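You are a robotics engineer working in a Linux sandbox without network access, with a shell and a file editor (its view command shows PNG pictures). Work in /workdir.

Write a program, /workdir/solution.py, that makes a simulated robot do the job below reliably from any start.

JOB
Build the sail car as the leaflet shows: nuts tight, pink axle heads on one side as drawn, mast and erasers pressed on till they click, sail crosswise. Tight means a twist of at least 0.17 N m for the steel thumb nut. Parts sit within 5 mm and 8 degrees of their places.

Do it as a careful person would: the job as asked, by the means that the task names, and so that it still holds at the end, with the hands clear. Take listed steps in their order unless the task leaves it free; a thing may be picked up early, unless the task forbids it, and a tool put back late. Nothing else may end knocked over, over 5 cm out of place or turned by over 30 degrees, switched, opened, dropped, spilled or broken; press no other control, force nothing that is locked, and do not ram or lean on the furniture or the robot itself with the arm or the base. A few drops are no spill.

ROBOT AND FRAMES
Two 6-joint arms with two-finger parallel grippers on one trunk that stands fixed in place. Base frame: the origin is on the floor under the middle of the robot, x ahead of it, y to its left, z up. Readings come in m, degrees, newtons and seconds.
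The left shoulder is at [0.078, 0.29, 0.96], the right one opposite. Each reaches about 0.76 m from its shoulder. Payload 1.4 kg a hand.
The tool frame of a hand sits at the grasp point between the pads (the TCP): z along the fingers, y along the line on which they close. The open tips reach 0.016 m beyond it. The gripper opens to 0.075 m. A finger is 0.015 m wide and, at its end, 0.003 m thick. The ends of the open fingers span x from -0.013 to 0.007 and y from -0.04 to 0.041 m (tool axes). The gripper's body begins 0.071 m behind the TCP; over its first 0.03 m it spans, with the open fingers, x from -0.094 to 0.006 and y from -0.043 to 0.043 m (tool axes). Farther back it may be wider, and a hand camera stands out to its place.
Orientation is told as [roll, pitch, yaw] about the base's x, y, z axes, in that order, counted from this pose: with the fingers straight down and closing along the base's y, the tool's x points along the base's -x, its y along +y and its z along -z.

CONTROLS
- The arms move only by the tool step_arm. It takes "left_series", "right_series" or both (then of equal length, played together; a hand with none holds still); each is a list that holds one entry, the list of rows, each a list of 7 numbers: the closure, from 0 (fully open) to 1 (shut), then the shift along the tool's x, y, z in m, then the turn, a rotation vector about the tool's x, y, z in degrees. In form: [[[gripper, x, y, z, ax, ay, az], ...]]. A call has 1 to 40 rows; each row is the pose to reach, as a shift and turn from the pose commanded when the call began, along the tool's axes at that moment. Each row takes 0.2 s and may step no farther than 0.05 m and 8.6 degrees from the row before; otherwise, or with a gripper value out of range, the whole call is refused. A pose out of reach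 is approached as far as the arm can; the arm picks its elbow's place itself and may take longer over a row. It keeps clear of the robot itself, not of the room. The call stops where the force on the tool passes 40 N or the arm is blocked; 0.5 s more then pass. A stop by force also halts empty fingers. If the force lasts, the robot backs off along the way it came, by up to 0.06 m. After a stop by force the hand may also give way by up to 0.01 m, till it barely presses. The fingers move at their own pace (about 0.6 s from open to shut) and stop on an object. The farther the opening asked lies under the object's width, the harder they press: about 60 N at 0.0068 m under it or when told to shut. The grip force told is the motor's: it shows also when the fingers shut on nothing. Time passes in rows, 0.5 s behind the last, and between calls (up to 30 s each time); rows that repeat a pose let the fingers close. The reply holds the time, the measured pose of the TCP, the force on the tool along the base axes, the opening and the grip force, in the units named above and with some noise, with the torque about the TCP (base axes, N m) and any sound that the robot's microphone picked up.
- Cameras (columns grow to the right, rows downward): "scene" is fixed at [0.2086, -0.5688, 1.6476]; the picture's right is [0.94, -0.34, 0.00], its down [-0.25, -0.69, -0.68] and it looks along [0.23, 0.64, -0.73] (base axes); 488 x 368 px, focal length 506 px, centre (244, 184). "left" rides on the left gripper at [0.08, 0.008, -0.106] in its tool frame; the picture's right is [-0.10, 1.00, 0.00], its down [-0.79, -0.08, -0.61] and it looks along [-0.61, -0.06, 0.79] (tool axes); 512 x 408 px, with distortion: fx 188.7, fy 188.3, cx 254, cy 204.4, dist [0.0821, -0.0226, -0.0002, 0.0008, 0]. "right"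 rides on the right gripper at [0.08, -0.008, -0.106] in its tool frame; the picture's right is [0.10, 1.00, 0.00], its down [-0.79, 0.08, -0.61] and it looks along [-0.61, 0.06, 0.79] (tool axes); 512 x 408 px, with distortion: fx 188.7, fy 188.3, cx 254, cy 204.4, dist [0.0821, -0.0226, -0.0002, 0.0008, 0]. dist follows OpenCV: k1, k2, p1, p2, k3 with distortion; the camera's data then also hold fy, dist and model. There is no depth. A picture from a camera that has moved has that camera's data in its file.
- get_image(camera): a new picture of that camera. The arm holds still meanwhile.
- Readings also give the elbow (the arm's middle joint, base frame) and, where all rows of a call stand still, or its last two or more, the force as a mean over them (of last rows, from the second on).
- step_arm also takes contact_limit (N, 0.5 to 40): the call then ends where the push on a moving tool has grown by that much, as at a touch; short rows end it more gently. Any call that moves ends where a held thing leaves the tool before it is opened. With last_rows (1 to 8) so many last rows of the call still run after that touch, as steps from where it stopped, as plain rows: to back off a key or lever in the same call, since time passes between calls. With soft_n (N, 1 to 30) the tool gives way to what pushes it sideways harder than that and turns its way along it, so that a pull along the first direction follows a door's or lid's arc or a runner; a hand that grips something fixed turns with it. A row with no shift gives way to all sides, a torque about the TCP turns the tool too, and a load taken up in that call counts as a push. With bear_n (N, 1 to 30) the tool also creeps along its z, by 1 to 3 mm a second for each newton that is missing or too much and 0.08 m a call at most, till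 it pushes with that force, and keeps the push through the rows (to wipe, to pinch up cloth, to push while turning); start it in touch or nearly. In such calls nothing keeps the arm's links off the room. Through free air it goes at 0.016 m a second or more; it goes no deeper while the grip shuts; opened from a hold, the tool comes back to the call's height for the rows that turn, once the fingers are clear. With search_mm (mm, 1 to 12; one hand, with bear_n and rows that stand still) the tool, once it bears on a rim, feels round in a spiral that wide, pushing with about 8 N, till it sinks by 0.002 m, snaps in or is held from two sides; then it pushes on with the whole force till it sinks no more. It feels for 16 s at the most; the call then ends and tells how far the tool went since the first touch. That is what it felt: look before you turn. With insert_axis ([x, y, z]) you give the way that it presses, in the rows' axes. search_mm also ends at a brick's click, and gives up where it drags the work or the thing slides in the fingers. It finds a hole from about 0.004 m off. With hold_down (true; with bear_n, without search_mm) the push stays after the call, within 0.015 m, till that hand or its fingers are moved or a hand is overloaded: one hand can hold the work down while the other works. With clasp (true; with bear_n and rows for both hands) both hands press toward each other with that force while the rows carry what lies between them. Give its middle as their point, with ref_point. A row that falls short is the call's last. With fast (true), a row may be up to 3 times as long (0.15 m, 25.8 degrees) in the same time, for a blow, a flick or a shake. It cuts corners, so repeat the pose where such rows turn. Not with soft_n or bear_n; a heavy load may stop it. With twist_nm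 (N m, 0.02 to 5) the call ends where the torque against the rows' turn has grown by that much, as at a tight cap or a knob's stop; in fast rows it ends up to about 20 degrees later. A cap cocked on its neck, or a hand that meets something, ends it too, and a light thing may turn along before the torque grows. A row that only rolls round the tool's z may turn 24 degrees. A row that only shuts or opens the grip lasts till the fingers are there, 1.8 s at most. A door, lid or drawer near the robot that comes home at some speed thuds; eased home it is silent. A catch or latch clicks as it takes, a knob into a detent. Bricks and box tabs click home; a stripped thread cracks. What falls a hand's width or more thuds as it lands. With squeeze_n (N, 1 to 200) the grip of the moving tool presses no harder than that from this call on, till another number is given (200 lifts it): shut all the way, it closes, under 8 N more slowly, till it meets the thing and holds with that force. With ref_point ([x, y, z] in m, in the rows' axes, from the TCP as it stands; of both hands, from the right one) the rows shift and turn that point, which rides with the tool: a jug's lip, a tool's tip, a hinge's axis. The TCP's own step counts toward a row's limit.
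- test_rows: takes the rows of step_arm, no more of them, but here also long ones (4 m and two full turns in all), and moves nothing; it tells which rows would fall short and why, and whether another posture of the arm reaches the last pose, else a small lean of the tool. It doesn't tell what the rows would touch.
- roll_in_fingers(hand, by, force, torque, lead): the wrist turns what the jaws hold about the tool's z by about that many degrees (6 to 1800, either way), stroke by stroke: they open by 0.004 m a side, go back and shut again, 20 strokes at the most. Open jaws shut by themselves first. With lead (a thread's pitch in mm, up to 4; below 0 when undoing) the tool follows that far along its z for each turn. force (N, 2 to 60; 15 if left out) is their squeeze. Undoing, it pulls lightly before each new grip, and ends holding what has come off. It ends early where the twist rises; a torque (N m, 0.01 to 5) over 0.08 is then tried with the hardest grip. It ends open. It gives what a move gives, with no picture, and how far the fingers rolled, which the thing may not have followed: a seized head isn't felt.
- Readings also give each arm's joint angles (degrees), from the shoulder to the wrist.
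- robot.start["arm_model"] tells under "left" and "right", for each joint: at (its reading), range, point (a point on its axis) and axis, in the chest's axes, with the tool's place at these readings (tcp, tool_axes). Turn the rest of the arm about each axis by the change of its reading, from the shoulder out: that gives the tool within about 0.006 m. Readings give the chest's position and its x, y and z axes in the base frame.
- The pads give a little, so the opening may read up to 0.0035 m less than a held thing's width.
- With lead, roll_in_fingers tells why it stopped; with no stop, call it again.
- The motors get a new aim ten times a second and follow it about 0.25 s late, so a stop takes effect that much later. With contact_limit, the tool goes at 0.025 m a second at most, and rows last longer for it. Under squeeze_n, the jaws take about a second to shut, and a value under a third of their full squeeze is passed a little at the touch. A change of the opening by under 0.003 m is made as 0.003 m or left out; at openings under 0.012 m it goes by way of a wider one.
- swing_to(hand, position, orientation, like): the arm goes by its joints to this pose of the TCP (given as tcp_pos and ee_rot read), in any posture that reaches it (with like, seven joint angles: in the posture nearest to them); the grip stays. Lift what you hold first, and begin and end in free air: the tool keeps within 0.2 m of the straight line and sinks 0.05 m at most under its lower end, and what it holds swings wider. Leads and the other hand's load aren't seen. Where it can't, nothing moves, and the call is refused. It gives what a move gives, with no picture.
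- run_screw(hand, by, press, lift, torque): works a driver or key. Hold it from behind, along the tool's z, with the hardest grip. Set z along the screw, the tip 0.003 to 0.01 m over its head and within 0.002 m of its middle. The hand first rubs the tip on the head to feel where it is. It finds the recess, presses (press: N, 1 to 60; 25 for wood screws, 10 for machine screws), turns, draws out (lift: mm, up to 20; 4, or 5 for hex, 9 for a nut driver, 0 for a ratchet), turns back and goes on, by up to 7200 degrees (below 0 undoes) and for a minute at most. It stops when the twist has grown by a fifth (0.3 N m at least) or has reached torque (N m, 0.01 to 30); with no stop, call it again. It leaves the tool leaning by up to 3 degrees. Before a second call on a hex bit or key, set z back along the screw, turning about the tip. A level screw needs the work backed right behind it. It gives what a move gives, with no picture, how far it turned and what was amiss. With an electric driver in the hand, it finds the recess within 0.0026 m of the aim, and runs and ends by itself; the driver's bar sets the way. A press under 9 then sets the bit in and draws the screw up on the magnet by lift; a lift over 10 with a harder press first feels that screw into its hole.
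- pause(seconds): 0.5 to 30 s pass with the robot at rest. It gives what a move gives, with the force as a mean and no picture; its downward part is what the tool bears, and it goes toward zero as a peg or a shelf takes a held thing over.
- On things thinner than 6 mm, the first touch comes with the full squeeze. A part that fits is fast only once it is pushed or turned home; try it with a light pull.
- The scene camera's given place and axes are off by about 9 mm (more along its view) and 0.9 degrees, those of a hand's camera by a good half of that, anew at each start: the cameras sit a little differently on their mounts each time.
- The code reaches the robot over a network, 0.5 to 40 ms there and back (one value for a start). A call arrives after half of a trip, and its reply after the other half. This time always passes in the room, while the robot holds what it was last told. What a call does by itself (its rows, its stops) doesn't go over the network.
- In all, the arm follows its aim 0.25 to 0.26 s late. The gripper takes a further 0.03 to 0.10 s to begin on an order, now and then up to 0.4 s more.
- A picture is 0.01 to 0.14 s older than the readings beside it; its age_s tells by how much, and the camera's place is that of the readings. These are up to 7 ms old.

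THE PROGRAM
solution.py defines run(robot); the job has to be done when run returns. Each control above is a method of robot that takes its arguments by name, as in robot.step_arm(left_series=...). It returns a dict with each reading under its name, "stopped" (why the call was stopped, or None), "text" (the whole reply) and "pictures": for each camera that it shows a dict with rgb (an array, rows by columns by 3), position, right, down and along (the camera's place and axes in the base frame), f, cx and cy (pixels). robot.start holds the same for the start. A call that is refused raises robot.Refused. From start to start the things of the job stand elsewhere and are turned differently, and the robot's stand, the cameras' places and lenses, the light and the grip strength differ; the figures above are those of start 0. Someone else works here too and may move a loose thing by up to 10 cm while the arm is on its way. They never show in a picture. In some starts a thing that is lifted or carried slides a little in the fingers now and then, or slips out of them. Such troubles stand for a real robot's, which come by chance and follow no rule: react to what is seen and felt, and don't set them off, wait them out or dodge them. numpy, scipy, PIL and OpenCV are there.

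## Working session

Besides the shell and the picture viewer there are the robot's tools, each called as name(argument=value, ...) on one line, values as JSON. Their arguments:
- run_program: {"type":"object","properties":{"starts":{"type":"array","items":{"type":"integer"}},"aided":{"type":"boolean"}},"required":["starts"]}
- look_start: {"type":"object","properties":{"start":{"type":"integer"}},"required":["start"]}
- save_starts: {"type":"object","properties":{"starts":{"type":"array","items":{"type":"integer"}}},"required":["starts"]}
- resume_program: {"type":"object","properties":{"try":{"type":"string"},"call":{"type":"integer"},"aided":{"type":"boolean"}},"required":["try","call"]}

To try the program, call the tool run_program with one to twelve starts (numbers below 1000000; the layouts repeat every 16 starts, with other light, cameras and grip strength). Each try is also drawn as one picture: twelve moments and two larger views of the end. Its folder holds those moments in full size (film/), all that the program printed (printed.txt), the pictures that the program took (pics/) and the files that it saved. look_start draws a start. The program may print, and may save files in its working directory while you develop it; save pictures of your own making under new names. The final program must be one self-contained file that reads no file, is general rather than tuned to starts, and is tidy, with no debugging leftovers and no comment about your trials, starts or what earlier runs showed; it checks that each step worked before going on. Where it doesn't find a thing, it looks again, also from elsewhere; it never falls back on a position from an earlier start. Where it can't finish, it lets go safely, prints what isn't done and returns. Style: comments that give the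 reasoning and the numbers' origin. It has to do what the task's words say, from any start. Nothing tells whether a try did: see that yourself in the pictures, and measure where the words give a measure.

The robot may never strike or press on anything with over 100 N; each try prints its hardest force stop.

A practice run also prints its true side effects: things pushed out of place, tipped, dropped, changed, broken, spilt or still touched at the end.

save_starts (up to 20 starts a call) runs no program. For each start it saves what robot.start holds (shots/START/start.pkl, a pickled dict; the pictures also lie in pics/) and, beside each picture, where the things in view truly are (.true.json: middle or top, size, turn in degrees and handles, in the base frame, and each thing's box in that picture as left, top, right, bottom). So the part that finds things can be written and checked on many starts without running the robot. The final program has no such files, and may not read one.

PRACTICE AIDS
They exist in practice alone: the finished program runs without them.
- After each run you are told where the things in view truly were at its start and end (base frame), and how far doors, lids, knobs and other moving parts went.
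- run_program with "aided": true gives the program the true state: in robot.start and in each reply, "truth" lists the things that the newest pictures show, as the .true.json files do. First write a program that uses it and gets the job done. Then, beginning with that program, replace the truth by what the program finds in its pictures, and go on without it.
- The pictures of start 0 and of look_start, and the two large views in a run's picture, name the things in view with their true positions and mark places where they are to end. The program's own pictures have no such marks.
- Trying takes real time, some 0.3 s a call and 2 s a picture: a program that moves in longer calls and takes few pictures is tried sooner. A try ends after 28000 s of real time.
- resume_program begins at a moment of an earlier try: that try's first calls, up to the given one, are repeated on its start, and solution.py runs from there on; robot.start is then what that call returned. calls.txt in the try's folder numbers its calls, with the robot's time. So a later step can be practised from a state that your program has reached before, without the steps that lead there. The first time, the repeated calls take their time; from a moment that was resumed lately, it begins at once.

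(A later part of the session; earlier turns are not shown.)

```bash
cd /workdir && cat src/g_see.py
```

```text
# ---------------------------------------------------------------------------------------------
# Finding the board, the hands and the parts.
# ---------------------------------------------------------------------------------------------

SEEN = 0.42     # a thing counts as seen where this share of its edges is found; chance gives up to 0.35


def hues(rgb):
    tones = tone(rgb)
    return (tones - tones.mean(-1, keepdims=True)).astype(np.float32)


class Seeing(Moving):

    def shoot(self, arm):
        view = View(self.robot.get_image(camera=arm.name)['pictures'][arm.name])
        view.T = arm.T @ arm.mount
        return view

    def find_board(self, views):
        """Lays the pictures flat on the board's level and slides the kit's plan over them. Returns its pose."""
        cell = 5.0
        floor = np.dstack(np.broadcast_arrays(np.arange(100, 900, cell)[:, None], np.arange(-700, 800, cell), BOARD_HEIGHT))
        flat = np.zeros(floor.shape, np.float32)
        for view in views:
            px = view.project(floor)
            colours = hues(view.sample(px, view.rgb).clip(0, 255)) - np.median(hues(view.rgb[::4, ::4]), axis=(0, 1))
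            flat += np.clip(colours, -0.3, 0.3) * view.inside(px)[..., None]
        xs, ys = np.arange(-250, 251, cell), np.arange(-450, 451, cell)
        eye, points = 5000 * Z, np.dstack(np.broadcast_arrays(xs[:, None], ys, 0.0)).reshape(-1, 3)
        plan = hues(render(self.standing([self.shelf]), eye, unit(points - eye))[1]).reshape(len(xs), len(ys), 3)
        near = ((np.abs(xs) < 185)[:, None] & (np.abs(ys) < 390))
        plan = (plan - plan[near].mean(0)) * near[..., None]
        best = (-np.inf,)
        for yaw in range(-30, 31, 3):
            turned_plan = cv2.warpAffine(plan, cv2.getRotationMatrix2D((len(ys) // 2, len(xs) // 2), yaw, 1), plan.shape[1::-1])
            _, score, _, (j, i) = cv2.minMaxLoc(cv2.matchTemplate(flat, turned_plan, cv2.TM_CCORR))
            best = max(best, (score, i, j, yaw))
        _, i, j, yaw = best
        return pose(floor[i + len(xs) // 2, j + len(ys) // 2], spin(2, yaw))

    def survey(self):
        """Finds the board, each camera's mount and the first true place of each hand."""
        starts = {name: View(picture) for name, picture in self.robot.start['pictures'].items()}
        evidence = list(starts.values())
        for arm in self.arms:
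            self.anchor(arm)
        for arm in self.arms:
            views, calibrated = [starts[arm.name]], False
            for x, y, distance in ((-90, 70, 290), (-20, 130, 340), (-60, 0, 380), (0, 200, 300)):
                if not self.left.flaws.fixes:
                    board = self.find_board(evidence)
                    for each in self.arms:
                        each.flaws.chest = inv(board) @ each.chest
                        each.refresh()
                self.watch(arm, [(x, arm.side * y, 0)], distance, room=60)
                view = self.shoot(arm)
                views.append(view)
                evidence.append(copy.copy(view))
                evidence[-1].T = arm.read @ arm.mount
                calibrated = calibrated or arm.calibrate(views)
                view.T = arm.T @ arm.mount
                if calibrated and self.study({arm: view})[arm]:
                    self.hunt_all(view)
                    break
            else:
                raise Trouble('the %s hand finds no kit board' % arm.name)

    def study(self, views, doubts=None, strained=False):
        """
        Fits the hands' views and the things in `doubts` (thing: covariance). A hand learns from its view unless
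        it is `strained` by pressing. Tells for each arm and thing whether it was seen; if not, it stays as it was.
        """
        loose, riders, doubts = {}, {}, doubts or {}
        for arm, view in views.items():
            loose[view] = arm.T, 2 * arm.flaws.doubt(arm.q) + strained * spread(3, 3, 3, 1, 1, 1)
            riders.update({thing: view for thing in arm.hand + [arm.load] * bool(arm.load)})
        holders = {arm.load: arm for arm in self.arms}
        for thing, doubt in doubts.items():
            loose[thing] = holders[thing].T @ pose(10 * Z) if thing in holders else pose(thing.centre), doubt
        things = self.standing(doubts) + [t for t in doubts if t not in holders] + self.left.things + self.right.things
        marks = [self.board, self.chassis] + [p for p in self.parts if p.stored and p not in doubts]
        fit = Fit(list(views.values()), things, marks + list(doubts), loose, riders)
        seen = {thing: fit.share([thing]) > SEEN for thing in doubts}
        seen.update({arm: fit.share(marks, view) > 0.4 for arm, view in views.items()})
        self.note(fit, views, marks, doubts)
        for thing in doubts:
            if not seen[thing]:
                thing.T = fit.homes[thing]
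            elif thing in holders:
                holders[thing].hold = inv(holders[thing].palm.T) @ thing.T
        for part in marks[2:]:
            if fit.weights([part]).sum() > 40 and fit.share([part]) < 0.2 < fit.share(marks) - 0.3:
                part.lose()
        for arm, view in views.items():
            if seen[arm] and not strained:
                arm.flaws.learn(arm.q, view.T @ inv(arm.mount), fit.doubt(view))
        for arm in self.arms:
            arm.refresh()
        self.views = views
        return seen

    def note(self, *arguments):
        pass

    def look(self, arms, doubts=None, strained=False):
        return self.study({arm: self.shoot(arm) for arm in arms}, doubts, strained)

    def watch(self, arm, points, distance, across=None, room=22):
        """
        Takes a hand to where its camera sees the points from about that distance: from high up, or, given
        directions `across`, as squarely across them as it can.
        """
        points = np.array(points, float)
        # The fingers fill the lower half of the picture, so the points are put into the upper one.
        sights = unit([(x, y, 1) for x in (-0.45, 0, 0.45) for y in (-0.65, -0.35)])
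        turns = np.array([spin(2, yaw) @ spin(0, roll) @ spin(1, -pitch) @ DOWN for yaw in range(-150, 151, 15)
                          for pitch in range(-10, 71, 10) for roll in (-20, 0, 20)])
        poses = np.tile(np.eye(4), (len(turns), len(sights), 1, 1))
        lines = np.einsum('tij,sj->tsi', turns @ arm.mount[:3, :3], sights)
        poses[..., :3, :3] = turns[:, None]
        poses[..., :3, 3] = points.mean(0) - distance * lines - (turns @ arm.mount[:3, 3])[:, None]
        cost, q = arm.unease(poses)
        cost += np.abs(q - arm.q) @ [1, 1, 1, 0.5, 0.5, 0.5] / 100 + 2 * np.abs(sights[:, 0])
        cost += 3 * (1 + lines[..., 2]) if across is None else sum(8 * (lines @ unit(d)) ** 2 for d in across)
        cost += 30 * np.maximum(lines[..., 2] + 0.4, 0)       # looking down, it has the board in view as well
        cost[poses[..., 2, 3] < room + TIP] = np.inf
        for i in np.argsort(cost, axis=None)[:400]:
            i = np.unravel_index(i, cost.shape)
            eye = (poses[i] @ arm.mount)[:3, 3]
            if cost[i] == np.inf:
                break
            if self.room(arm, q[i], room) < room:
                continue
            far = render(self.standing() + self.other(arm).things + arm.show(q[i], poses[i]), eye, unit(points - eye))[0]
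            arm.show()
            if (far > np.linalg.norm(points - eye, axis=1) - 14).all():
                try:
                    return self.travel(arm, poses[i])
                except NoWay:
                    pass
        raise NoWay('no place from which the %s hand sees it' % arm.name)

    def strays(self, view):
        """The view without the edges that the model accounts for, and the rays to those left on the bare ground."""
        things, eye = self.everything(), view.T[:3, 3]
        known = np.zeros(view.size[::-1], np.uint8)
        known[tuple(np.rint(view.project(edges_of(view, things, things, 1.5).points)).astype(int).T[::-1])] = 1
        unknown = 1 - cv2.dilate(known, cv2.getStructuringElement(cv2.MORPH_ELLIPSE, (5, 5))).reshape(-1, 1)
        rest = copy.copy(view)
        rest.known_slopes = {blur: view.slopes(blur) * unknown for blur in (1.2, 2.5)}
        steep = np.linalg.norm(rest.slopes(1.2), axis=1).reshape(known.shape)[::2, ::2] > 0.15
        rays = view.rays(2 * np.argwhere(steep)[:, ::-1])
        far = np.minimum(render(things, eye, rays)[0], 1e4)
        points = eye + far[:, None] * rays
        return rest, rays[(np.abs(points[:, 2] - ground(points)) < 0.5) & (far < 450)]

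    def lies(self, part, view, spot):
        """Ways for the part to lie near a spot, each as (how well the picture agrees, pose, whether it is level)."""
        ways = [(spin(2, yaw) @ rest[:3, :3], None, 0) for rest in part.rests
                for yaw in ([0] if part.round and abs(rest[2, 2]) > 0.99 else range(0, 360, 15 if part.reach > 20 else 30))]
        # It may also hang from the board's edge down onto the table.
        for outward, edge in ((X, 150), (-X, 150), (Y, 350), (-Y, 350)):
            if abs(spot @ outward - edge) < 2 * part.reach:
                ways += [(turn(np.degrees(np.arcsin(-TABLE_TOP / span / part.reach)) * np.cross(Z, outward)) @ R, outward, edge)
                         for R, _, tilted in ways if not tilted and max(abs(R[2, 2]), abs(R[:, 2] @ outward)) > 0.8
                         for span in ((1.3, 0.96, 0.76) if abs(R[2, 2]) > 0.8 else (1.5,))]
        steps, found = np.linspace(-1, 1, 21) * (10 + 0.5 * part.reach), []
        for R, outward, edge in ways:
            spots = spot + np.array([(x, y, 0) for x in steps for y in steps])
            wire = (part.wire - part.middle) @ R.T
            spots[:, 2] = (TABLE_TOP if edge else ground(spots)) - wire[:, 2].min()
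            sunk = (ground(spots[:, None] + wire) - wire[:, 2]).max(1) - spots[:, 2]
            spots = spots[(sunk < 3) & (spots @ outward < edge + 0.75 * part.reach if edge else True)]
            if len(spots):
                part.T = pose(spots[np.linalg.norm(spots - spot, axis=1).argmin()] - R @ part.middle, R)
                edges = edges_of(view, [self.board, self.table, part], [part], 2.5 + part.reach / 20)
                if len(edges) > 12:
                    scores = edges.agreement(view.project(edges.points - part.centre + spots[:, None]),
                                             1.2 if part.reach < 30 else 2.5)
                    found.append((scores.max(), shifted(part.T, spots[scores.argmax()] - part.centre), not edge))
        return found

    def hunt(self, view, part):
        """Looks for a part among the stray edges of a view, and tells whether it is found."""
        (rest, rays), eye, found = self.strays(view), view.T[:3, 3], []
        points = (eye + rays * ((part.rests[0][2, 3] - eye[2]) / rays[:, 2:]))[::1 + len(rays) // 1500]
        near = np.linalg.norm(points[:, None] - points, axis=2) < part.reach
        best = 0.62, part.T, None       # the best of many tries has to be better than a single one
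        for _ in range(8):
            if len(points) and near.sum(1).max() > 8:
                group = near[near.sum(1).argmax()].copy()
                found += sorted(self.lies(part, rest, points[group].mean(0)), key=lambda way: -way[0])[:3]
                near[:, group] = False
        for score, T, level in sorted(found, key=lambda way: -way[0])[:7]:
            part.T, things = T, self.everything() + [part]
            if score > 0.2 and clearance([part], self.standing(), 1) > -5:
                doubt = LEVEL + spread(1, 1, 0, 0, 0, 6) if level else TILTED
                fit = Fit([view], things, [part], {part: (pose(part.centre), doubt)}, {})
                edges = edges_of(rest, things, [part])
                fresh = edges.agreement(view.project(edges.points)[None], 1.2)[0] if len(edges) else 0
                merit = 0.7 * fit.share([part]) + 0.5 * fresh - 0.03 * (not level)
                self.note2(part, score, level, fit.share([part]), merit, fresh)
                if merit > best[0]:
                    best = merit, part.T, 2 * fit.doubt(part) + 0.1 * doubt
        part.T, part.known = best[1], best[2] is not None
        if part.known:
            part.doubt, part.sure = best[2], best[0] > 0.8 and np.linalg.norm(part.centre - eye) < 230
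        return part.known

    def hunt_all(self, view):
        """Steel goes last: its edges may have any colour, so another part could pass for it."""
        missed = set()
        for part in sorted(self.parts, key=lambda part: part.name == 'nut'):
            if not part.known and part.name not in missed and not self.hunt(view, part):
                missed.add(part.name)

    def peer(self, point, distance):
        """Looks at a point with the nearer free hand, and for all parts that are missing."""
        for arm in sorted(self.arms, key=lambda arm: np.linalg.norm(apply(arm.flaws.base, ROOT * [1, arm.side, 1]) - point)):
            if not arm.load:
                try:
                    self.park(self.other(arm))
                    self.watch(arm, [point], distance)
                except NoWay:
                    continue
                if self.look([arm])[arm]:
                    return self.hunt_all(self.views[arm])

    def seek(self, part):
        """Looks from one place after the other, beginning near the part's last one, and then from close by."""
        spots = [np.array([x, y, 0.0]) for x in (-140, 0, 130) for y in (-270, -90, 90, 270)]
        for spot in [None] + 2 * sorted(spots, key=lambda spot: np.linalg.norm(spot - part.centre)):
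            if spot is not None:
                self.peer(spot, 250 + self.random.uniform(-40, 40))
            if part.known and not part.sure:
                part.lose()
                self.peer(part.centre, 160)
                part.sure = part.known and np.linalg.norm(part.centre - min(
                    (view.T[:3, 3] for view in self.views.values()), key=lambda eye: np.linalg.norm(eye - part.centre))) < 230
            if part.known and part.sure:
                return
        raise Trouble('the %s is nowhere to be seen' % part.name)

    def note2(self, *arguments):
        pass
```

```bash
cd /workdir && cat src/h_handle.py
```

```text
# ---------------------------------------------------------------------------------------------
# Choosing grasps, picking parts up, and bringing them to their places.
# ---------------------------------------------------------------------------------------------

PLAY = 4.0          # the least gap between an opened finger and the part, in mm
# The corners of the fingertips; then those of the fingers' heels, the body, the motor and the camera.
TIP_CORNERS = np.array([(x, y, TIP) for x in (7.2, -5.2) for y in (-1, 1)])
BULK = np.array([(x, y, -64) for x in (-96, 7) for y in (-47, 47)] + [(-55, 0, -44), (-80, 0, -150), (-44, 36, -150),
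                (-44, -36, -150), (-80, 0, -240), (-5, 0, -240), (66, 25, -95), (66, -25, -95), (95, 25, -115),
                (95, -25, -115), (112, 0, -142)])


def backed_off(T, length):
    """Tool poses drawn back from a grasp: halfway between upward and back along the fingers, between the pads."""
    up = unit(Z - T[..., :3, 1] * T[..., 2:3, 1])
    T = T.copy()
    T[..., :3, 3] += length * unit(up - T[..., :3, 2])
    return T


def crowding(fingers, bulk):
    """The cost of these gaps: the fingertips are placed to about 1 mm, the rest of the hand to about 5."""
    cost = (np.maximum(3.5 - fingers, 0) / 1.5) ** 2 + (np.maximum(20 - bulk, 0) / 7) ** 2
    return np.where((fingers > 0.8) & (bulk > 7), cost, np.inf)


class Stay:
    """All the ways for an arm to hold a part through some poses; at the last it presses along `way` and opens."""

    def __init__(self, arm, part, poses, way=None, extra=0.0):
        self.arm, self.part = arm, part
        self.places = np.array(poses)[:, None] @ part.likes
        tools = self.places[:, :, None] @ part.grasps
        self.tools = np.concatenate([tools, backed_off(tools[-1:], 35)])
        unease, self.q = arm.unease(self.tools)
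        tips = np.einsum('...ij,...pj->...pi', tools[-1, ..., :3, :3], TIP_CORNERS * np.c_[
            np.ones(len(part.widths)), part.widths / 2 + PLAY + 2.4, np.ones(len(part.widths))][:, None])
        tips, bulk = tips + tools[-1, ..., None, :3, 3], BULK @ tools[-1, ..., :3, :3].swapaxes(-1, -2) + tools[-1, ..., None, :3, 3]
        self.ease = unease.max(0) + extra
        if way is not None:
            # The wrist is the softest: the part is best pressed along a line that passes near it.
            wrists = tools[-1, ..., :3, :] @ [-ASIDE, 0, -HAND, 1]
            self.ease += (np.linalg.norm(np.cross(wrists - poses[-1][:3, 3], way), axis=-1) / 60) ** 2
        self.cost = self.ease + crowding(*[(p[..., 2] - ground(p)).min(-1) for p in (tips, bulk)])
        self.checked = np.zeros(self.cost.shape, bool)

    def check(self, like, g, things):
        """Replaces the cost of one way, which so far knows of the ground alone, by its true one."""
        if not self.checked[like, g]:
            arm, fingers, bulk = self.arm, 3.5, 20
            for T, q in list(zip(self.tools[:, like, g], self.q[:, like, g]))[::-1]:
                if crowding(fingers, bulk) < np.inf:
                    arm.show(q, T, self.part.widths[g] + 2 * PLAY)
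                    fingers = clearance(arm.fingers, things, fingers)
                    bulk = clearance([arm.palm] + arm.links, things, bulk)
            cost = max(self.cost[like, g], self.ease[like, g] + crowding(fingers, bulk))
            # Poses close to a crowded one are likely to be crowded too, and are put back in the queue.
            close = np.abs(self.tools[-1, ..., :3, :] - self.tools[-1, like, g, :3]) @ [1, 1, 1, 0.02]
            self.cost[(close.sum(-1) < 1.0) & ~self.checked] += 0.25 * min(cost - self.cost[like, g], 2)
            self.cost[like, g], self.checked[like, g] = cost, True


def hope(sources, goals):
    """The least that a plan between the stays can cost."""
    return min((a.cost.min(0) + b.cost.min(0) + a.part.costs).min() for a in sources for b in goals if a.arm is b.arm)


def in_lanes(points):
    """Whether points lie where the fingers work on the wheels, the axles and the hub erasers."""
    x, y = np.abs(points[..., 0]), points[..., 1]
    return (np.abs(x - AXLE_X) < 32) & (y > -150) & (y < 250)


class Plan:
    """An arm, a grasp, and the part's poses (of those that look the same) where it is taken and put."""

    def __init__(self, source, goal, s, d, g, cost):
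        self.arm, self.part, self.cost = source.arm, source.part, cost
        self.like, self.places = self.part.likes[s], goal.places[:, d]
        self.grasp, self.width = self.part.grasps[g], self.part.widths[g]


class Handling(Seeing):

    def suits(self, arm, part, g):
        """Whether the part keeps clear of the hand that holds it, but for the pads."""
        if (arm.side, g) not in part.roomy:
            arm.show(PARKED, part.T @ part.grasps[g], part.widths[g] + 1.5)
            part.roomy[arm.side, g] = clearance([part], arm.fingers, 1) > 0 and clearance([part], [arm.palm], 6) >= 6
        return part.roomy[arm.side, g]

    def stays(self, part, poses, way=None, extra=0.0):
        return [Stay(arm, part, poses, way, extra) for arm in self.arms]

    def lying(self, part, T):
        return self.stays(part, [shifted(T, part.way_out * Z), T])

    def match(self, sources, goals, patience=120):
        """The best plan that leads from one of the sources to one of the goals, or None."""
        part, best, count = sources[0].part, None, 0
        pairs = [(a, b) for a in sources for b in goals if a.arm is b.arm]
        own = [part.costs.astype(float) for _ in pairs]
        while count < patience:
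            totals = np.array([a.cost.min(0) + b.cost.min(0) + c for (a, b), c in zip(pairs, own)])
            n, g = np.unravel_index(totals.argmin(), totals.shape)
            if totals[n, g] + 0.3 + count / 50 >= (best.cost if best else np.inf):
                break
            (a, b), arm = pairs[n], pairs[n][0].arm
            if not self.suits(arm, part, g):
                own[n][g] = np.inf
                continue
            s, d, other = a.cost[:, g].argmin(), b.cost[:, g].argmin(), self.other(arm)
            things = self.standing([part]) + (other.show() if other.load else other.show(PARKED))
            b.check(d, g, things)
            if b.cost[d, g] < np.inf:
                a.check(s, g, things)
            cost, count = a.cost[s, g] + b.cost[d, g] + own[n][g], count + 1
            if cost < (best.cost if best else np.inf):
                best = Plan(a, b, s, d, g, cost)
        for arm in self.arms:
            arm.show()
        return best

    def free_places(self, part):
        """Poses in which the part could lie on the board, away from the other things and from the car's lanes."""
        points = np.vstack([apply(thing.T, thing.wire) for thing in self.standing([part, self.shelf])])
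        obstacles = cKDTree(points[points[:, 2] > 1, :2])
        grid = np.array([(x, y, 0.0) for x in range(-130, 131, 10) for y in range(-330, 331, 10)])
        if part is self.sail and part.axis[2] > 0.98:
            yield from ((-2, part.T @ pose(R=spin(2, yaw))) for yaw in range(-75, 76, 15) if yaw)
        for rest in part.rests:
            for yaw in [0] if part.round and abs(rest[2, 2]) > 0.99 else range(0, 360, 30):
                T = pose(R=spin(2, yaw)) @ rest
                T = shifted(T, -apply(T, part.middle) * [1, 1, 0])
                outline = (grid[:, None] + apply(T, part.wire[::1 + len(part.wire) // 30]))[..., :2]
                room = obstacles.query(outline, distance_upper_bound=35)[0].min(1)
                cost = (np.maximum(32 - room, 0) / 10) ** 2 + np.linalg.norm(grid - part.centre, axis=1) / 200
                cost += 4 * in_lanes(outline).any(1)
                cost[(room < 10) | (np.abs(outline) > (145, 345)).any((1, 2))] = np.inf
                for _ in range(3):
                    if cost.min() < np.inf:
                        yield cost.min(), shifted(T, grid[cost.argmin()])
                        cost[np.linalg.norm(grid - grid[cost.argmin()], axis=1) < 120] = np.inf

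    def detour(self, part, goals, worth=np.inf):
        """A plan that lays the part down where it can be taken better for its goal; None if none costs less than `worth`."""
        sources, ways = self.lying(part, part.T), []
        for cost, T in self.free_places(part):
            rests = self.lying(part, T)
            # A place that doesn't lead to the goal yet may still be a step toward it.
            ways.append((cost + hope(sources, rests) + min(hope(rests, goals), 60 + 20 * self.random.random()), cost, T))
        best = worth, None
        for least, cost, T in sorted(ways, key=lambda way: way[0])[:25]:
            if least + 1 < best[0]:
                rests = self.lying(part, T)
                first = self.match(sources, rests, 40)
                second = first and self.match(rests, goals, 40)
                if first and cost + first.cost + (second.cost if second else 80) < best[0]:
                    best = cost + first.cost + (second.cost if second else 80), first
        return best[1]

    def opening_at(self, arm, T, width, part):
        """The widest opening, up to 9 mm a side more than the part needs, that doesn't crowd the fingers."""
        q, gaps = arm.flaws.joints(T), []
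        openings = np.minimum(width + 2 * np.array([PLAY, 6.5, 9]), FULL_GAP)
        for opening in openings:
            arm.show(q, T, opening)
            gaps.append(clearance(arm.fingers, self.standing([part]), 4))
        arm.show()
        return float(openings[np.array(gaps) > gaps[0] - 0.5].max())

    def take(self, plan):
        """Goes to the part, looks at it once more from close by, and grips it."""
        arm, part = plan.arm, plan.part
        part.T = part.T @ plan.like
        self.park(self.other(arm))
        arm.opening = self.opening_at(arm, part.T @ plan.grasp, plan.width, part)
        self.travel(arm, backed_off(part.T @ plan.grasp, 35))
        if not self.look([arm], {part: part.doubt})[part]:
            part.lose()
            self.hunt_all(self.views[arm])
            raise Trouble('the %s is no longer where it was' % part.name)
        T = part.T @ plan.grasp
        self.glide(arm, backed_off(T, 14))
        self.home_in(arm, backed_off(T, 14), TIP * Z, 1.5)
        self.glide(arm, backed_off(T, 0.5), 9)
        self.home_in(arm, T, TIP * Z, 1.0, tries=3)
        miss = offset(T, arm.T)
        self.grip(arm, 0, part.squeeze)
        part.stored = part.fitted = False
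        if not -5 < arm.gap - plan.width < 2.5:
            self.let_go(arm, plan.width, part)
            part.sure = False
            raise Trouble('the %s is not between the pads' % part.name)
        # The pads centre the part and square it up; the other errors stay in the hold.
        arm.load, arm.hold, arm.width = part, inv(plan.grasp @ nudge(miss * [1, 0, 1, 0, 1, 0])), plan.width

    def carry(self, plan):
        """Takes the part to the first of the plan's places."""
        self.take(plan)
        self.glide(plan.arm, shifted(plan.arm.T, plan.part.way_out * Z), 12, free=False)
        self.travel(plan.arm, self.tool_for(plan.arm, plan.places[0]))

    def bring(self, part, goals):
        """Carries a part to one of the goals. Where no good grasp serves, it is first laid down otherwise."""
        for _ in range(4):
            self.seek(part)
            plan = self.match(self.lying(part, part.T), goals)
            ideal = min((goal.cost.min(0) + part.costs).min() for goal in goals)
            # Each further grasp may fail, so a detour has to gain much.
            detour = (not plan or plan.cost > ideal + 12) and self.detour(part, goals, plan.cost - 8 if plan else np.inf)
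            if detour:
                self.go_round(detour)
            elif plan:
                self.carry(plan)
                return plan
            else:
                break
        raise NoWay('no way to take the %s to its place' % part.name)

    def go_round(self, plan):
        """Lays the part down at the plan's place; one that is only to be turned is turned as it stands."""
        arm, part, place = plan.arm, plan.part, plan.places[-1]
        if np.linalg.norm(place[:3, 3] - part.p) < 0.1:
            self.take(plan)
            place = pose(part.p, place[:3, :3])
            self.glide(arm, self.tool_for(arm, place), free=False)
        else:
            self.carry(plan)
            self.check_hold(arm)
            self.glide(arm, self.tool_for(arm, shifted(place, 4 * Z)), 9)
            self.glide(arm, self.tool_for(arm, shifted(place, -1.5 * Z)), 5, free=False)
        self.let_go(arm)
        part.T, part.doubt = place, LEVEL
        if not self.look([arm], {part: LEVEL + spread(3, 3, 0, 0, 0, 5)})[part]:
            part.lose()

    def check_hold(self, arm, mates=None):
        """Looks how the part lies in the hand, and where the things are that it is to meet (thing: covariance)."""
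        part = arm.load
        if arm.gap > arm.width - 6:
            view = self.shoot(arm)
            for doubt in (SNUG, SLIPPED):
                view.T = arm.T @ arm.mount
                if self.study({arm: view}, {part: doubt, **(mates or {})})[part]:
                    return
        raise Trouble('the %s is not in the hand as it was taken' % part.name)

    def tool_for(self, arm, place):
        return place @ inv(arm.hold)

    def relax(self, arm):
        """Takes the strain out of the soft joints, so that the hand stays where it is when it lets go."""
        if np.abs(arm.q + arm.droop - arm.aim).max() > 0.7:
            self.send({arm: arm.paced([arm.aim, arm.q + arm.droop], 15)})

    def let_go(self, arm, width=None, part=None):
        part, width = part or arm.load, width or arm.width
        self.relax(arm)
        arm.load = None
        self.grip(arm, self.opening_at(arm, arm.T, width, part))
        self.glide(arm, backed_off(arm.T, 35), 12)
```

```bash
cd /workdir && cat src/i_build.py
```

```text
# ---------------------------------------------------------------------------------------------
# Putting parts together.
# ---------------------------------------------------------------------------------------------

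def hinged(thing, point, shift, tilt):
    """The covariance of a thing that may be shifted a little and tilted about a point."""
    lever = np.eye(6)
    lever[:3, 3:] = np.radians(np.cross(np.eye(3), thing.centre - point)).T
    return lever @ spread(shift, shift, shift, tilt, tilt, tilt) @ lever.T


class Fitting(Handling):

    def short_of(self, arm, place, way):
        return (place[:3, 3] - arm.load.p) @ way

    def enter(self, arm, place, way, rim, lead, tolerance):
        """
        Starts the load into or onto its mate. `rim` mm before its place it could be stopped by the mate's rim;
        its point `lead` comes first. It is tried lightly, and again a little aside, till it passes the rim.
        """
        for attempt in range(12):
            aside = np.cross(way, self.random.normal(size=3)) * tolerance * min(attempt, 6) / 4
            hover = shifted(place, aside - (rim + 2.5) * way)
            self.glide(arm, self.tool_for(arm, shifted(hover, -0.5 * way)), 9, free=not attempt)
            if attempt:
                self.check_hold(arm)
            self.home_in(arm, self.tool_for(arm, hover), apply(arm.hold, lead), tolerance, way, 4)
            self.glide(arm, self.tool_for(arm, shifted(hover, 9 * way)), 5, free=False)
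            if self.short_of(arm, place, way) < rim - 2.5:
                return
        raise Trouble('the %s does not go in' % arm.load.name)

    def feed(self, arm, place, way):
        """Slides the load toward its place, in strides that can't build up much force. Returns the mm left."""
        left = self.short_of(arm, place, way)
        while True:
            before, stride = left, min(25, left + 2.5)
            self.glide(arm, self.tool_for(arm, shifted(place, (stride - left) * way)), 8, free=False)
            left = self.short_of(arm, place, way)
            if left < 1.5 or before - left < stride / 2:
                return left

    def slide_home(self, arm, place, way, enough=2.0):
        """Feeds the load; where it catches, it is drawn back a little and tried a little aside."""
        for attempt in range(6):
            aside = np.cross(way, self.random.normal(size=3)) * min(attempt, 3) / 2
            left = self.feed(arm, shifted(place, aside), way)
            if left < enough:
                return
            self.glide(arm, self.tool_for(arm, shifted(place, -(left + 5) * way)), 8, free=False)
        raise Trouble('the %s sticks on its way' % arm.load.name)

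    def bearing(self, arm, place, way, force):
        """The aim at which the load, as far as it has got on its line, pushes along `way` with this force."""
        q = arm.flaws.joints(self.tool_for(arm, shifted(place, -self.short_of(arm, place, way) * way)))
        return q + arm.droop + arm.strain(q, force * way, arm.hold[:3, 3])

    def press(self, arm, place, way, backing=None):
        """
        Presses ever harder till it clicks. backing: the place of the other hand's load, which pushes back 4 N
        harder. Push fits take up to 30 N; the arm is stopped as blocked once a joint trails its aim by 18 degrees.
        """
        self.heard = ''
        for force in range(3, 34, 3):
            aims = {arm: self.bearing(arm, place, way, force)}
            if backing is not None:
                aims[self.other(arm)] = self.bearing(self.other(arm), backing, -way, force + 4)
            if 'click' in self.heard or any(np.abs(aim - each.q).max() > 16.5 for each, aim in aims.items()):
                break
            self.send({each: list(np.linspace(each.aim, aim, 4)[1:]) for each, aim in aims.items()})
        aims = {arm: self.bearing(arm, place, way, 0)}
        if backing is not None:
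            aims[self.other(arm)] = self.bearing(self.other(arm), backing, -way, 1)
        self.send({each: list(np.linspace(each.aim, aim, 7)[1:]) for each, aim in aims.items()})
        return 'click' in self.heard

    def confirm(self, arm, part, place, within=3.0):
        """Looks whether a part that has been let go sits in its place."""
        part.T, part.doubt = place, spread(1, 1, 1, 1.5, 1.5, 1.5)
        if not self.look([arm], {part: spread(1.5, 1.5, 1.5, 2, 2, 2)})[part]:
            part.lose()
            raise Trouble('the %s has not stayed in its place' % part.name)
        miss = offset(place, part.T)
        part.fitted = np.linalg.norm(miss[:3]) < within and np.linalg.norm(miss[3:5 if part.round else 6]) < 5
        if not part.fitted:
            raise Trouble('the %s sits %.0f mm off' % (part.name, np.linalg.norm(miss[:3])))


# ---------------------------------------------------------------------------------------------
# Screwing a nut down. The thread rises 1 mm a turn, and the nut has six turns to go.
# ---------------------------------------------------------------------------------------------

NUT_SEAT = DECK_TOP + NUT_HEIGHT / 2        # the height of a seated nut's middle
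NUT_OPEN, NUT_LIGHT = 36.0, 21.8            # openings: 6 mm clear on each side, and a squeeze of about 15 N
TIGHT, TIGHT_ENOUGH = 0.33, 0.25            # N m: the 0.17 asked for, with room for the joints' friction


class Screwing(Fitting):

    def around(self, nut, pitch, yaws):
        """Tool poses with the nut's head in the middle of the pads and the fingertips clear of the deck."""
        R = spin(1, -pitch) @ DOWN
        T = pose(2 * Z - R @ [-1.5, 0, TIP - 7.5], R)
        T[2, 3] += max(0, DECK_TOP + 1.7 - nut.p[2] - apply(T, TIP_CORNERS * [1, 0, 1])[:, 2].min())
        return np.array([pose(nut.p, spin(2, yaw)) @ T for yaw in yaws])

    def best_stroke(self, nut):
        """The arm, the tool's pitch and the yaws (10 degrees apart, clockwise) of the longest easy stroke."""
        strokes, yaws = [], np.arange(720, 0, -10)
        for arm, pitch in itertools.product(self.arms, range(0, 41, 5)):
            cost, q = arm.unease(self.around(nut, pitch, yaws))
            first = 0
            for i in range(1, len(yaws)):
                if cost[i] > 4 or cost[i - 1] > 4 or np.abs(q[i] - q[i - 1]).max() > 16:
                    first = i
                strokes.append((10 * (i - first) - 2 * pitch - 5 * cost[first:i + 1].mean(), arm, pitch, slice(first, i + 1)))
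        checked = {}
        for _, arm, pitch, span in sorted(strokes, key=lambda stroke: -stroke[0]):
            if len(yaws[span]) < 6:
                break
            things = self.standing([nut, self.deck]) + self.other(arm).show(PARKED)
            for yaw, T in zip(yaws[span] % 360, self.around(nut, pitch, yaws[span])):
                if (arm, pitch, yaw) not in checked:
                    arm.show(arm.flaws.joints(T), T, NUT_OPEN)
                    checked[arm, pitch, yaw] = (clearance(arm.fingers, things, 3) >= 3
                                                and clearance([arm.palm] + arm.links, things, 15) >= 15)
                if not checked[arm, pitch, yaw]:
                    break
            else:
                for each in self.arms:
                    each.show()
                return arm, pitch, yaws[span]
        raise NoWay('no hand can turn the nut')

    def sweep(self, arm, opening, poses, **options):
        """Gives the fingers two rows to get to the opening, and swings the tool through the poses."""
        arm.opening = opening
        corners = [arm.aim] + [arm.flaws.joints(T) + arm.droop for T in poses]
        self.send({arm: [arm.aim] * 2 + arm.paced(corners, 45, 22)}, fast=True, **options)

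    def twist(self, arm, nut):
        """The clockwise twist on the nut, from how far the joints trail; each is in doubt by its friction."""
        J = jacobian(arm.flaws.bent(arm.q), arm.side, apply(inv(arm.T), nut.p)).T * np.r_[[0.001 * np.degrees(1)] * 3, [1] * 3]
        lag = arm.aim - arm.droop - arm.q
        lag[5] -= np.clip(lag[5], -FRICTION[5], FRICTION[5])
        doubt = np.radians([0.4, 0.4, 0.4, 0.3, 0.3, 0.1]) * STIFFNESS
        loads = spread(2, 2, 4, 0.1, 0.1, 1)        # what forces and torques the pads can pass on
        return -(loads @ J.T @ np.linalg.solve(J @ loads @ J.T + spread(*doubt), np.radians(lag) * STIFFNESS))[5]

    def tighten(self, arm, nut, pitch, yaw):
        """
        Turns on in small steps with the hardest grip, and returns the greatest twist. The pads slip on the steel
        till they bear on its corners, which are 30 degrees apart.
        """
        poses = self.around(nut, pitch, yaw - np.arange(0, 46, 2.5))
        self.sweep(arm, NUT_OPEN, poses[:1])
        self.home_in(arm, poses[0], apply(inv(poses[0]), nut.p), 0.8, tries=4)
        self.grip(arm, 0, 200)
        lead, most = arm.aim - arm.flaws.joints(poses[0]), 0
        for T in poses[1:]:
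            self.send({arm: [arm.flaws.joints(T) + lead]})
            if abs(apply(inv(arm.T), nut.p)[0] - apply(inv(T), nut.p)[0]) > 3 or arm.gap < 21:
                break       # the pads are rolling off
            most = max(most, self.twist(arm, nut))
            if most > TIGHT:
                break
        self.relax(arm)
        self.grip(arm, NUT_OPEN)
        return most

    def screw_down(self, nut):
        arm, pitch, yaws = self.best_stroke(nut)
        middle, twists = len(yaws) // 2 - 2, []
        self.park(self.other(arm))
        arm.opening, start = NUT_OPEN, self.around(nut, pitch, yaws[:1])[0]
        self.travel(arm, backed_off(start, 25))
        for _ in range(8):
            if not self.look([arm], {nut: spread(0.4, 0.4, 1.5, 0.5, 0.5, 0.5)})[nut]:
                nut.lose()
                raise Trouble('the nut is not on its stud')
            nut.T = pose(nut.p)
            if nut.p[2] > NUT_SEAT + 1.3 or twists and twists[-1] < 0.12:
                # The picture tells the height to half a turn; at the seat the light grip just slips.
                left = np.clip(360 * (nut.p[2] - NUT_SEAT - 0.4), 100, 1200)
                for _ in range(int(np.ceil(left / (yaws[0] - yaws[-1])))):
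                    self.sweep(arm, NUT_OPEN, self.around(nut, pitch, self.way_back(arm, nut, pitch, yaws, 0)), squeeze_n=200.0)
                    self.sweep(arm, NUT_LIGHT, self.around(nut, pitch, yaws))
                    nut.T = pose(nut.p - Z * np.clip((yaws[0] - yaws[-1]) / 360, 0, nut.p[2] - NUT_SEAT))
                twists.append(0.12)
                self.grip(arm, NUT_OPEN)
                continue
            self.sweep(arm, NUT_OPEN, self.around(nut, pitch, self.way_back(arm, nut, pitch, yaws, middle)))
            twists.append(self.tighten(arm, nut, pitch, yaws[middle]))
            if twists[-1] > TIGHT or sum(twist > TIGHT_ENOUGH for twist in twists) > 1:
                self.glide(arm, backed_off(arm.T, 35), 12)
                nut.tight = True
                return
        raise Trouble('a nut does not come tight')

    def way_back(self, arm, nut, pitch, yaws, to):
        """The stroke's yaws from the hand's present one to number `to`."""
        now = np.argmin([np.linalg.norm(turn_of(T @ inv(arm.T))) for T in self.around(nut, pitch, yaws)])
        return yaws[np.linspace(now, to, abs(to - now) + 1).round().astype(int)]


# ---------------------------------------------------------------------------------------------
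# The leaflet's steps. The chassis (step 1) lies in its cradle.
# ---------------------------------------------------------------------------------------------

AXLE_HEIGHT = 26.2                                  # an axle lies in its groove, 11 mm high, under the deck
HEAD_END = WHEEL_Y + HUB_HALF + HEAD_LENGTH         # an axle's head lies against the left wheel's hub
SOCKET = 27.0                                       # so deep a pencil's point goes into an eraser
MAST_FOOT = 16.0


class Building(Screwing):

    def on_car(self, p, axis=Z):
        return self.chassis.T @ along(np.array(p, float), axis)

    def on_mast(self, height, yaw=0):
        """A pose on the mast, turned so far from the car's own heading."""
        return pose(self.mast.at(height), turn(swing(Z, self.mast.axis)) @ self.chassis.T[:3, :3] @ spin(2, yaw))

    def approach(self, part, seat, way, distance, mates, pressed=False, only=None):
        """Brings the part before its seat(), looks at it and its mates, and returns the arm and the seat as held."""
        goals = self.stays(part, [shifted(seat(), -distance * way), seat()], way if pressed else None)
        arm = self.bring(part, [goal for goal in goals if only in (None, goal.arm)]).arm
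        self.check_hold(arm, mates)
        return arm, part.nearest(seat())

    def fit_deck(self):
        seat = partial(self.on_car, (0, 0, DECK_TOP - 4))
        arm, place = self.approach(self.deck, seat, -Z, 26, {self.chassis: CRADLED})
        self.enter(arm, place, -Z, STUD_TOP - CHASSIS_TOP, 0 * Z, 0.8)
        self.slide_home(arm, place, -Z)
        self.let_go(arm)
        self.confirm(arm, self.deck, place)

    def fit_nut(self, x):
        seat = partial(self.on_car, (x, 0, NUT_SEAT + 6))
        nut = next((nut for nut in self.nuts if nut.fitted and np.linalg.norm(nut.p - seat()[:3, 3]) < 10), None)
        if not nut:
            nut = min((nut for nut in self.nuts if not nut.fitted), key=lambda nut: nut.p[0])
            arm, place = self.approach(nut, seat, -Z, 13, {self.chassis: CRADLED})
            self.enter(arm, place, -Z, 6, -7 * Z, 0.6)
            self.let_go(arm)
            self.confirm(arm, nut, place)
        self.screw_down(nut)

    def clear_lanes(self):
        """The mast's eraser may lie where the wheels, axles and hub erasers go."""
        self.seek(self.cap)
        if in_lanes(apply(self.cap.T, self.cap.wire)).any():
            top = self.on_car((MAST_X, 0, MAST_FOOT + MAST_LENGTH - SOCKET))
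            plan = self.detour(self.cap, self.stays(self.cap, [shifted(top, (SOCKET + 10) * Z), top], -Z))
            if plan:
                self.go_round(plan)

    def fit_wheel(self, wheel, x, side):
        # The hub passes the chassis by 1.7 mm and the tyre its frame by 2.4 mm.
        seat = partial(along, (x, side * (WHEEL_Y + 0.3), WHEEL_RADIUS), Y)
        arm, place = self.approach(wheel, seat, -Z, 23, {})
        self.enter(arm, place, -Z, 16, 0 * Z, 1.0)
        self.slide_home(arm, place, -Z)
        self.let_go(arm)
        self.confirm(arm, wheel, place, 3.5)

    def fit_axle(self, axle, x):
        seat, rim = partial(self.on_car, (x, HEAD_END, AXLE_HEIGHT), -Y), AXLE_LENGTH - HEAD_LENGTH
        arm, place = self.approach(axle, seat, -Y, rim + 12, {self.chassis: CRADLED})
        self.enter(arm, place, place[:3, 2], rim, AXLE_LENGTH * Z, 1.5)
        self.slide_home(arm, place, place[:3, 2])
        self.let_go(arm)
        self.confirm(arm, axle, place)

    def fit_hub(self, hub, axle):
        seat = lambda: axle.T @ pose((AXLE_LENGTH - SOCKET) * Z)
        arm, place = self.approach(hub, seat, -axle.axis, SOCKET + 12, {}, True, self.right)
        back = [Stay(self.left, axle, [axle.T], axle.axis)]
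        plan = self.match(back, back)
        if not plan:
            raise NoWay('no way to hold the axle against its eraser')
        self.take(plan)
        home, way = plan.places[-1], -place[:3, 2]
        self.enter(arm, place, way, SOCKET, 0 * Z, 1.2)
        self.feed(arm, place, way)
        clicked = self.press(arm, place, way, home)
        self.let_go(arm)
        self.let_go(self.left)
        self.confirm(self.left, axle, home)
        self.confirm(arm, hub, place)

    def fit_mast(self):
        seat, rim = partial(self.on_car, (MAST_X, 0, MAST_FOOT)), CHASSIS_TOP - MAST_FOOT
        arm, place = self.approach(self.mast, seat, -Z, rim + 8, {self.chassis: CRADLED}, pressed=True)
        self.enter(arm, place, -Z, rim, 0 * Z, 0.6)
        self.feed(arm, place, -Z)
        clicked = self.press(arm, place, -Z)
        self.let_go(arm)
        self.confirm(arm, self.mast, place)

    def fit_sail(self):
        """High over the mast the arms reach only straight ahead, so the sail may have to go on askew."""
        sail, rim, goals = self.sail, MAST_LENGTH - COLLAR_TOP, []
        for yaw in range(-60, 61, 20):
            route = [self.on_mast(MAST_LENGTH + 12, yaw), self.on_mast(COLLAR_TOP, yaw)]
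            goals += self.stays(sail, route, extra=6) + self.stays(sail, route + [self.on_mast(COLLAR_TOP)], extra=abs(yaw) / 60)
        plan = self.bring(sail, goals)
        arm, yaw = plan.arm, offset(self.on_mast(0), plan.places[0])[5]
        self.check_hold(arm, {self.mast: hinged(self.mast, self.mast.p, 0.3, 0.5)})
        self.enter(arm, self.on_mast(COLLAR_TOP, yaw), -self.mast.axis, rim, 0 * Z, 1.2)
        self.slide_home(arm, self.on_mast(COLLAR_TOP, yaw), -self.mast.axis)
        self.swivel(arm, plan.places[-1])

    def swivel(self, arm, T):
        """Turns the sail on the mast till it stands as in pose T, and lets it go."""
        place = self.on_mast(COLLAR_TOP, offset(self.on_mast(0), T)[5])
        self.glide(arm, self.tool_for(arm, place), free=False)
        self.let_go(arm)
        self.confirm(arm, self.sail, place)

    def square_sail(self):
        for _ in range(4):
            yaw = (offset(self.on_mast(0), self.sail.T)[5] + 90) % 180 - 90
            if abs(yaw) < 3:
                return
            goals = [goal for end in (0, 180 * np.sign(yaw)) for goal in self.stays(
                self.sail, [self.on_mast(COLLAR_TOP, each) for each in np.linspace(yaw, end, 4)])]
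            plan = self.match(self.stays(self.sail, [self.sail.T]), goals)
            if not plan:
                raise NoWay('no hand can turn the sail')
            self.take(plan)
            self.swivel(plan.arm, plan.places[-1])
        raise Trouble('the sail does not stay crosswise')

    def fit_cap(self):
        seat = partial(self.on_mast, MAST_LENGTH - SOCKET)
        arm, place = self.approach(self.cap, seat, -Z, SOCKET + 12, {self.mast: hinged(self.mast, self.mast.p, 0.3, 0.5)}, pressed=True)
        self.enter(arm, place, -self.mast.axis, SOCKET, 0 * Z, 1.2)
        self.feed(arm, place, -self.mast.axis)
        clicked = self.press(arm, place, -self.mast.axis)
        self.let_go(arm)
        self.confirm(arm, self.cap, place)

    def steps(self):
        yield 'deck', self.fit_deck
        for x in (-STUD_X, STUD_X):
            yield 'nut', partial(self.fit_nut, x)
        yield 'clear', self.clear_lanes
        for wheel, side, x in zip(self.wheels, (1, 1, -1, -1), (AXLE_X, -AXLE_X) * 2):
            yield 'wheel', partial(self.fit_wheel, wheel, x, side)
        for axle, x in zip(self.axles, (-AXLE_X, AXLE_X)):
            yield 'axle', partial(self.fit_axle, axle, x)
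        for hub, axle in zip(self.hubs[::-1], self.axles):
            yield 'hub', partial(self.fit_hub, hub, axle)
        yield 'mast', self.fit_mast
        yield 'sail', self.fit_sail
        yield 'square', self.square_sail
        yield 'cap', self.fit_cap
```

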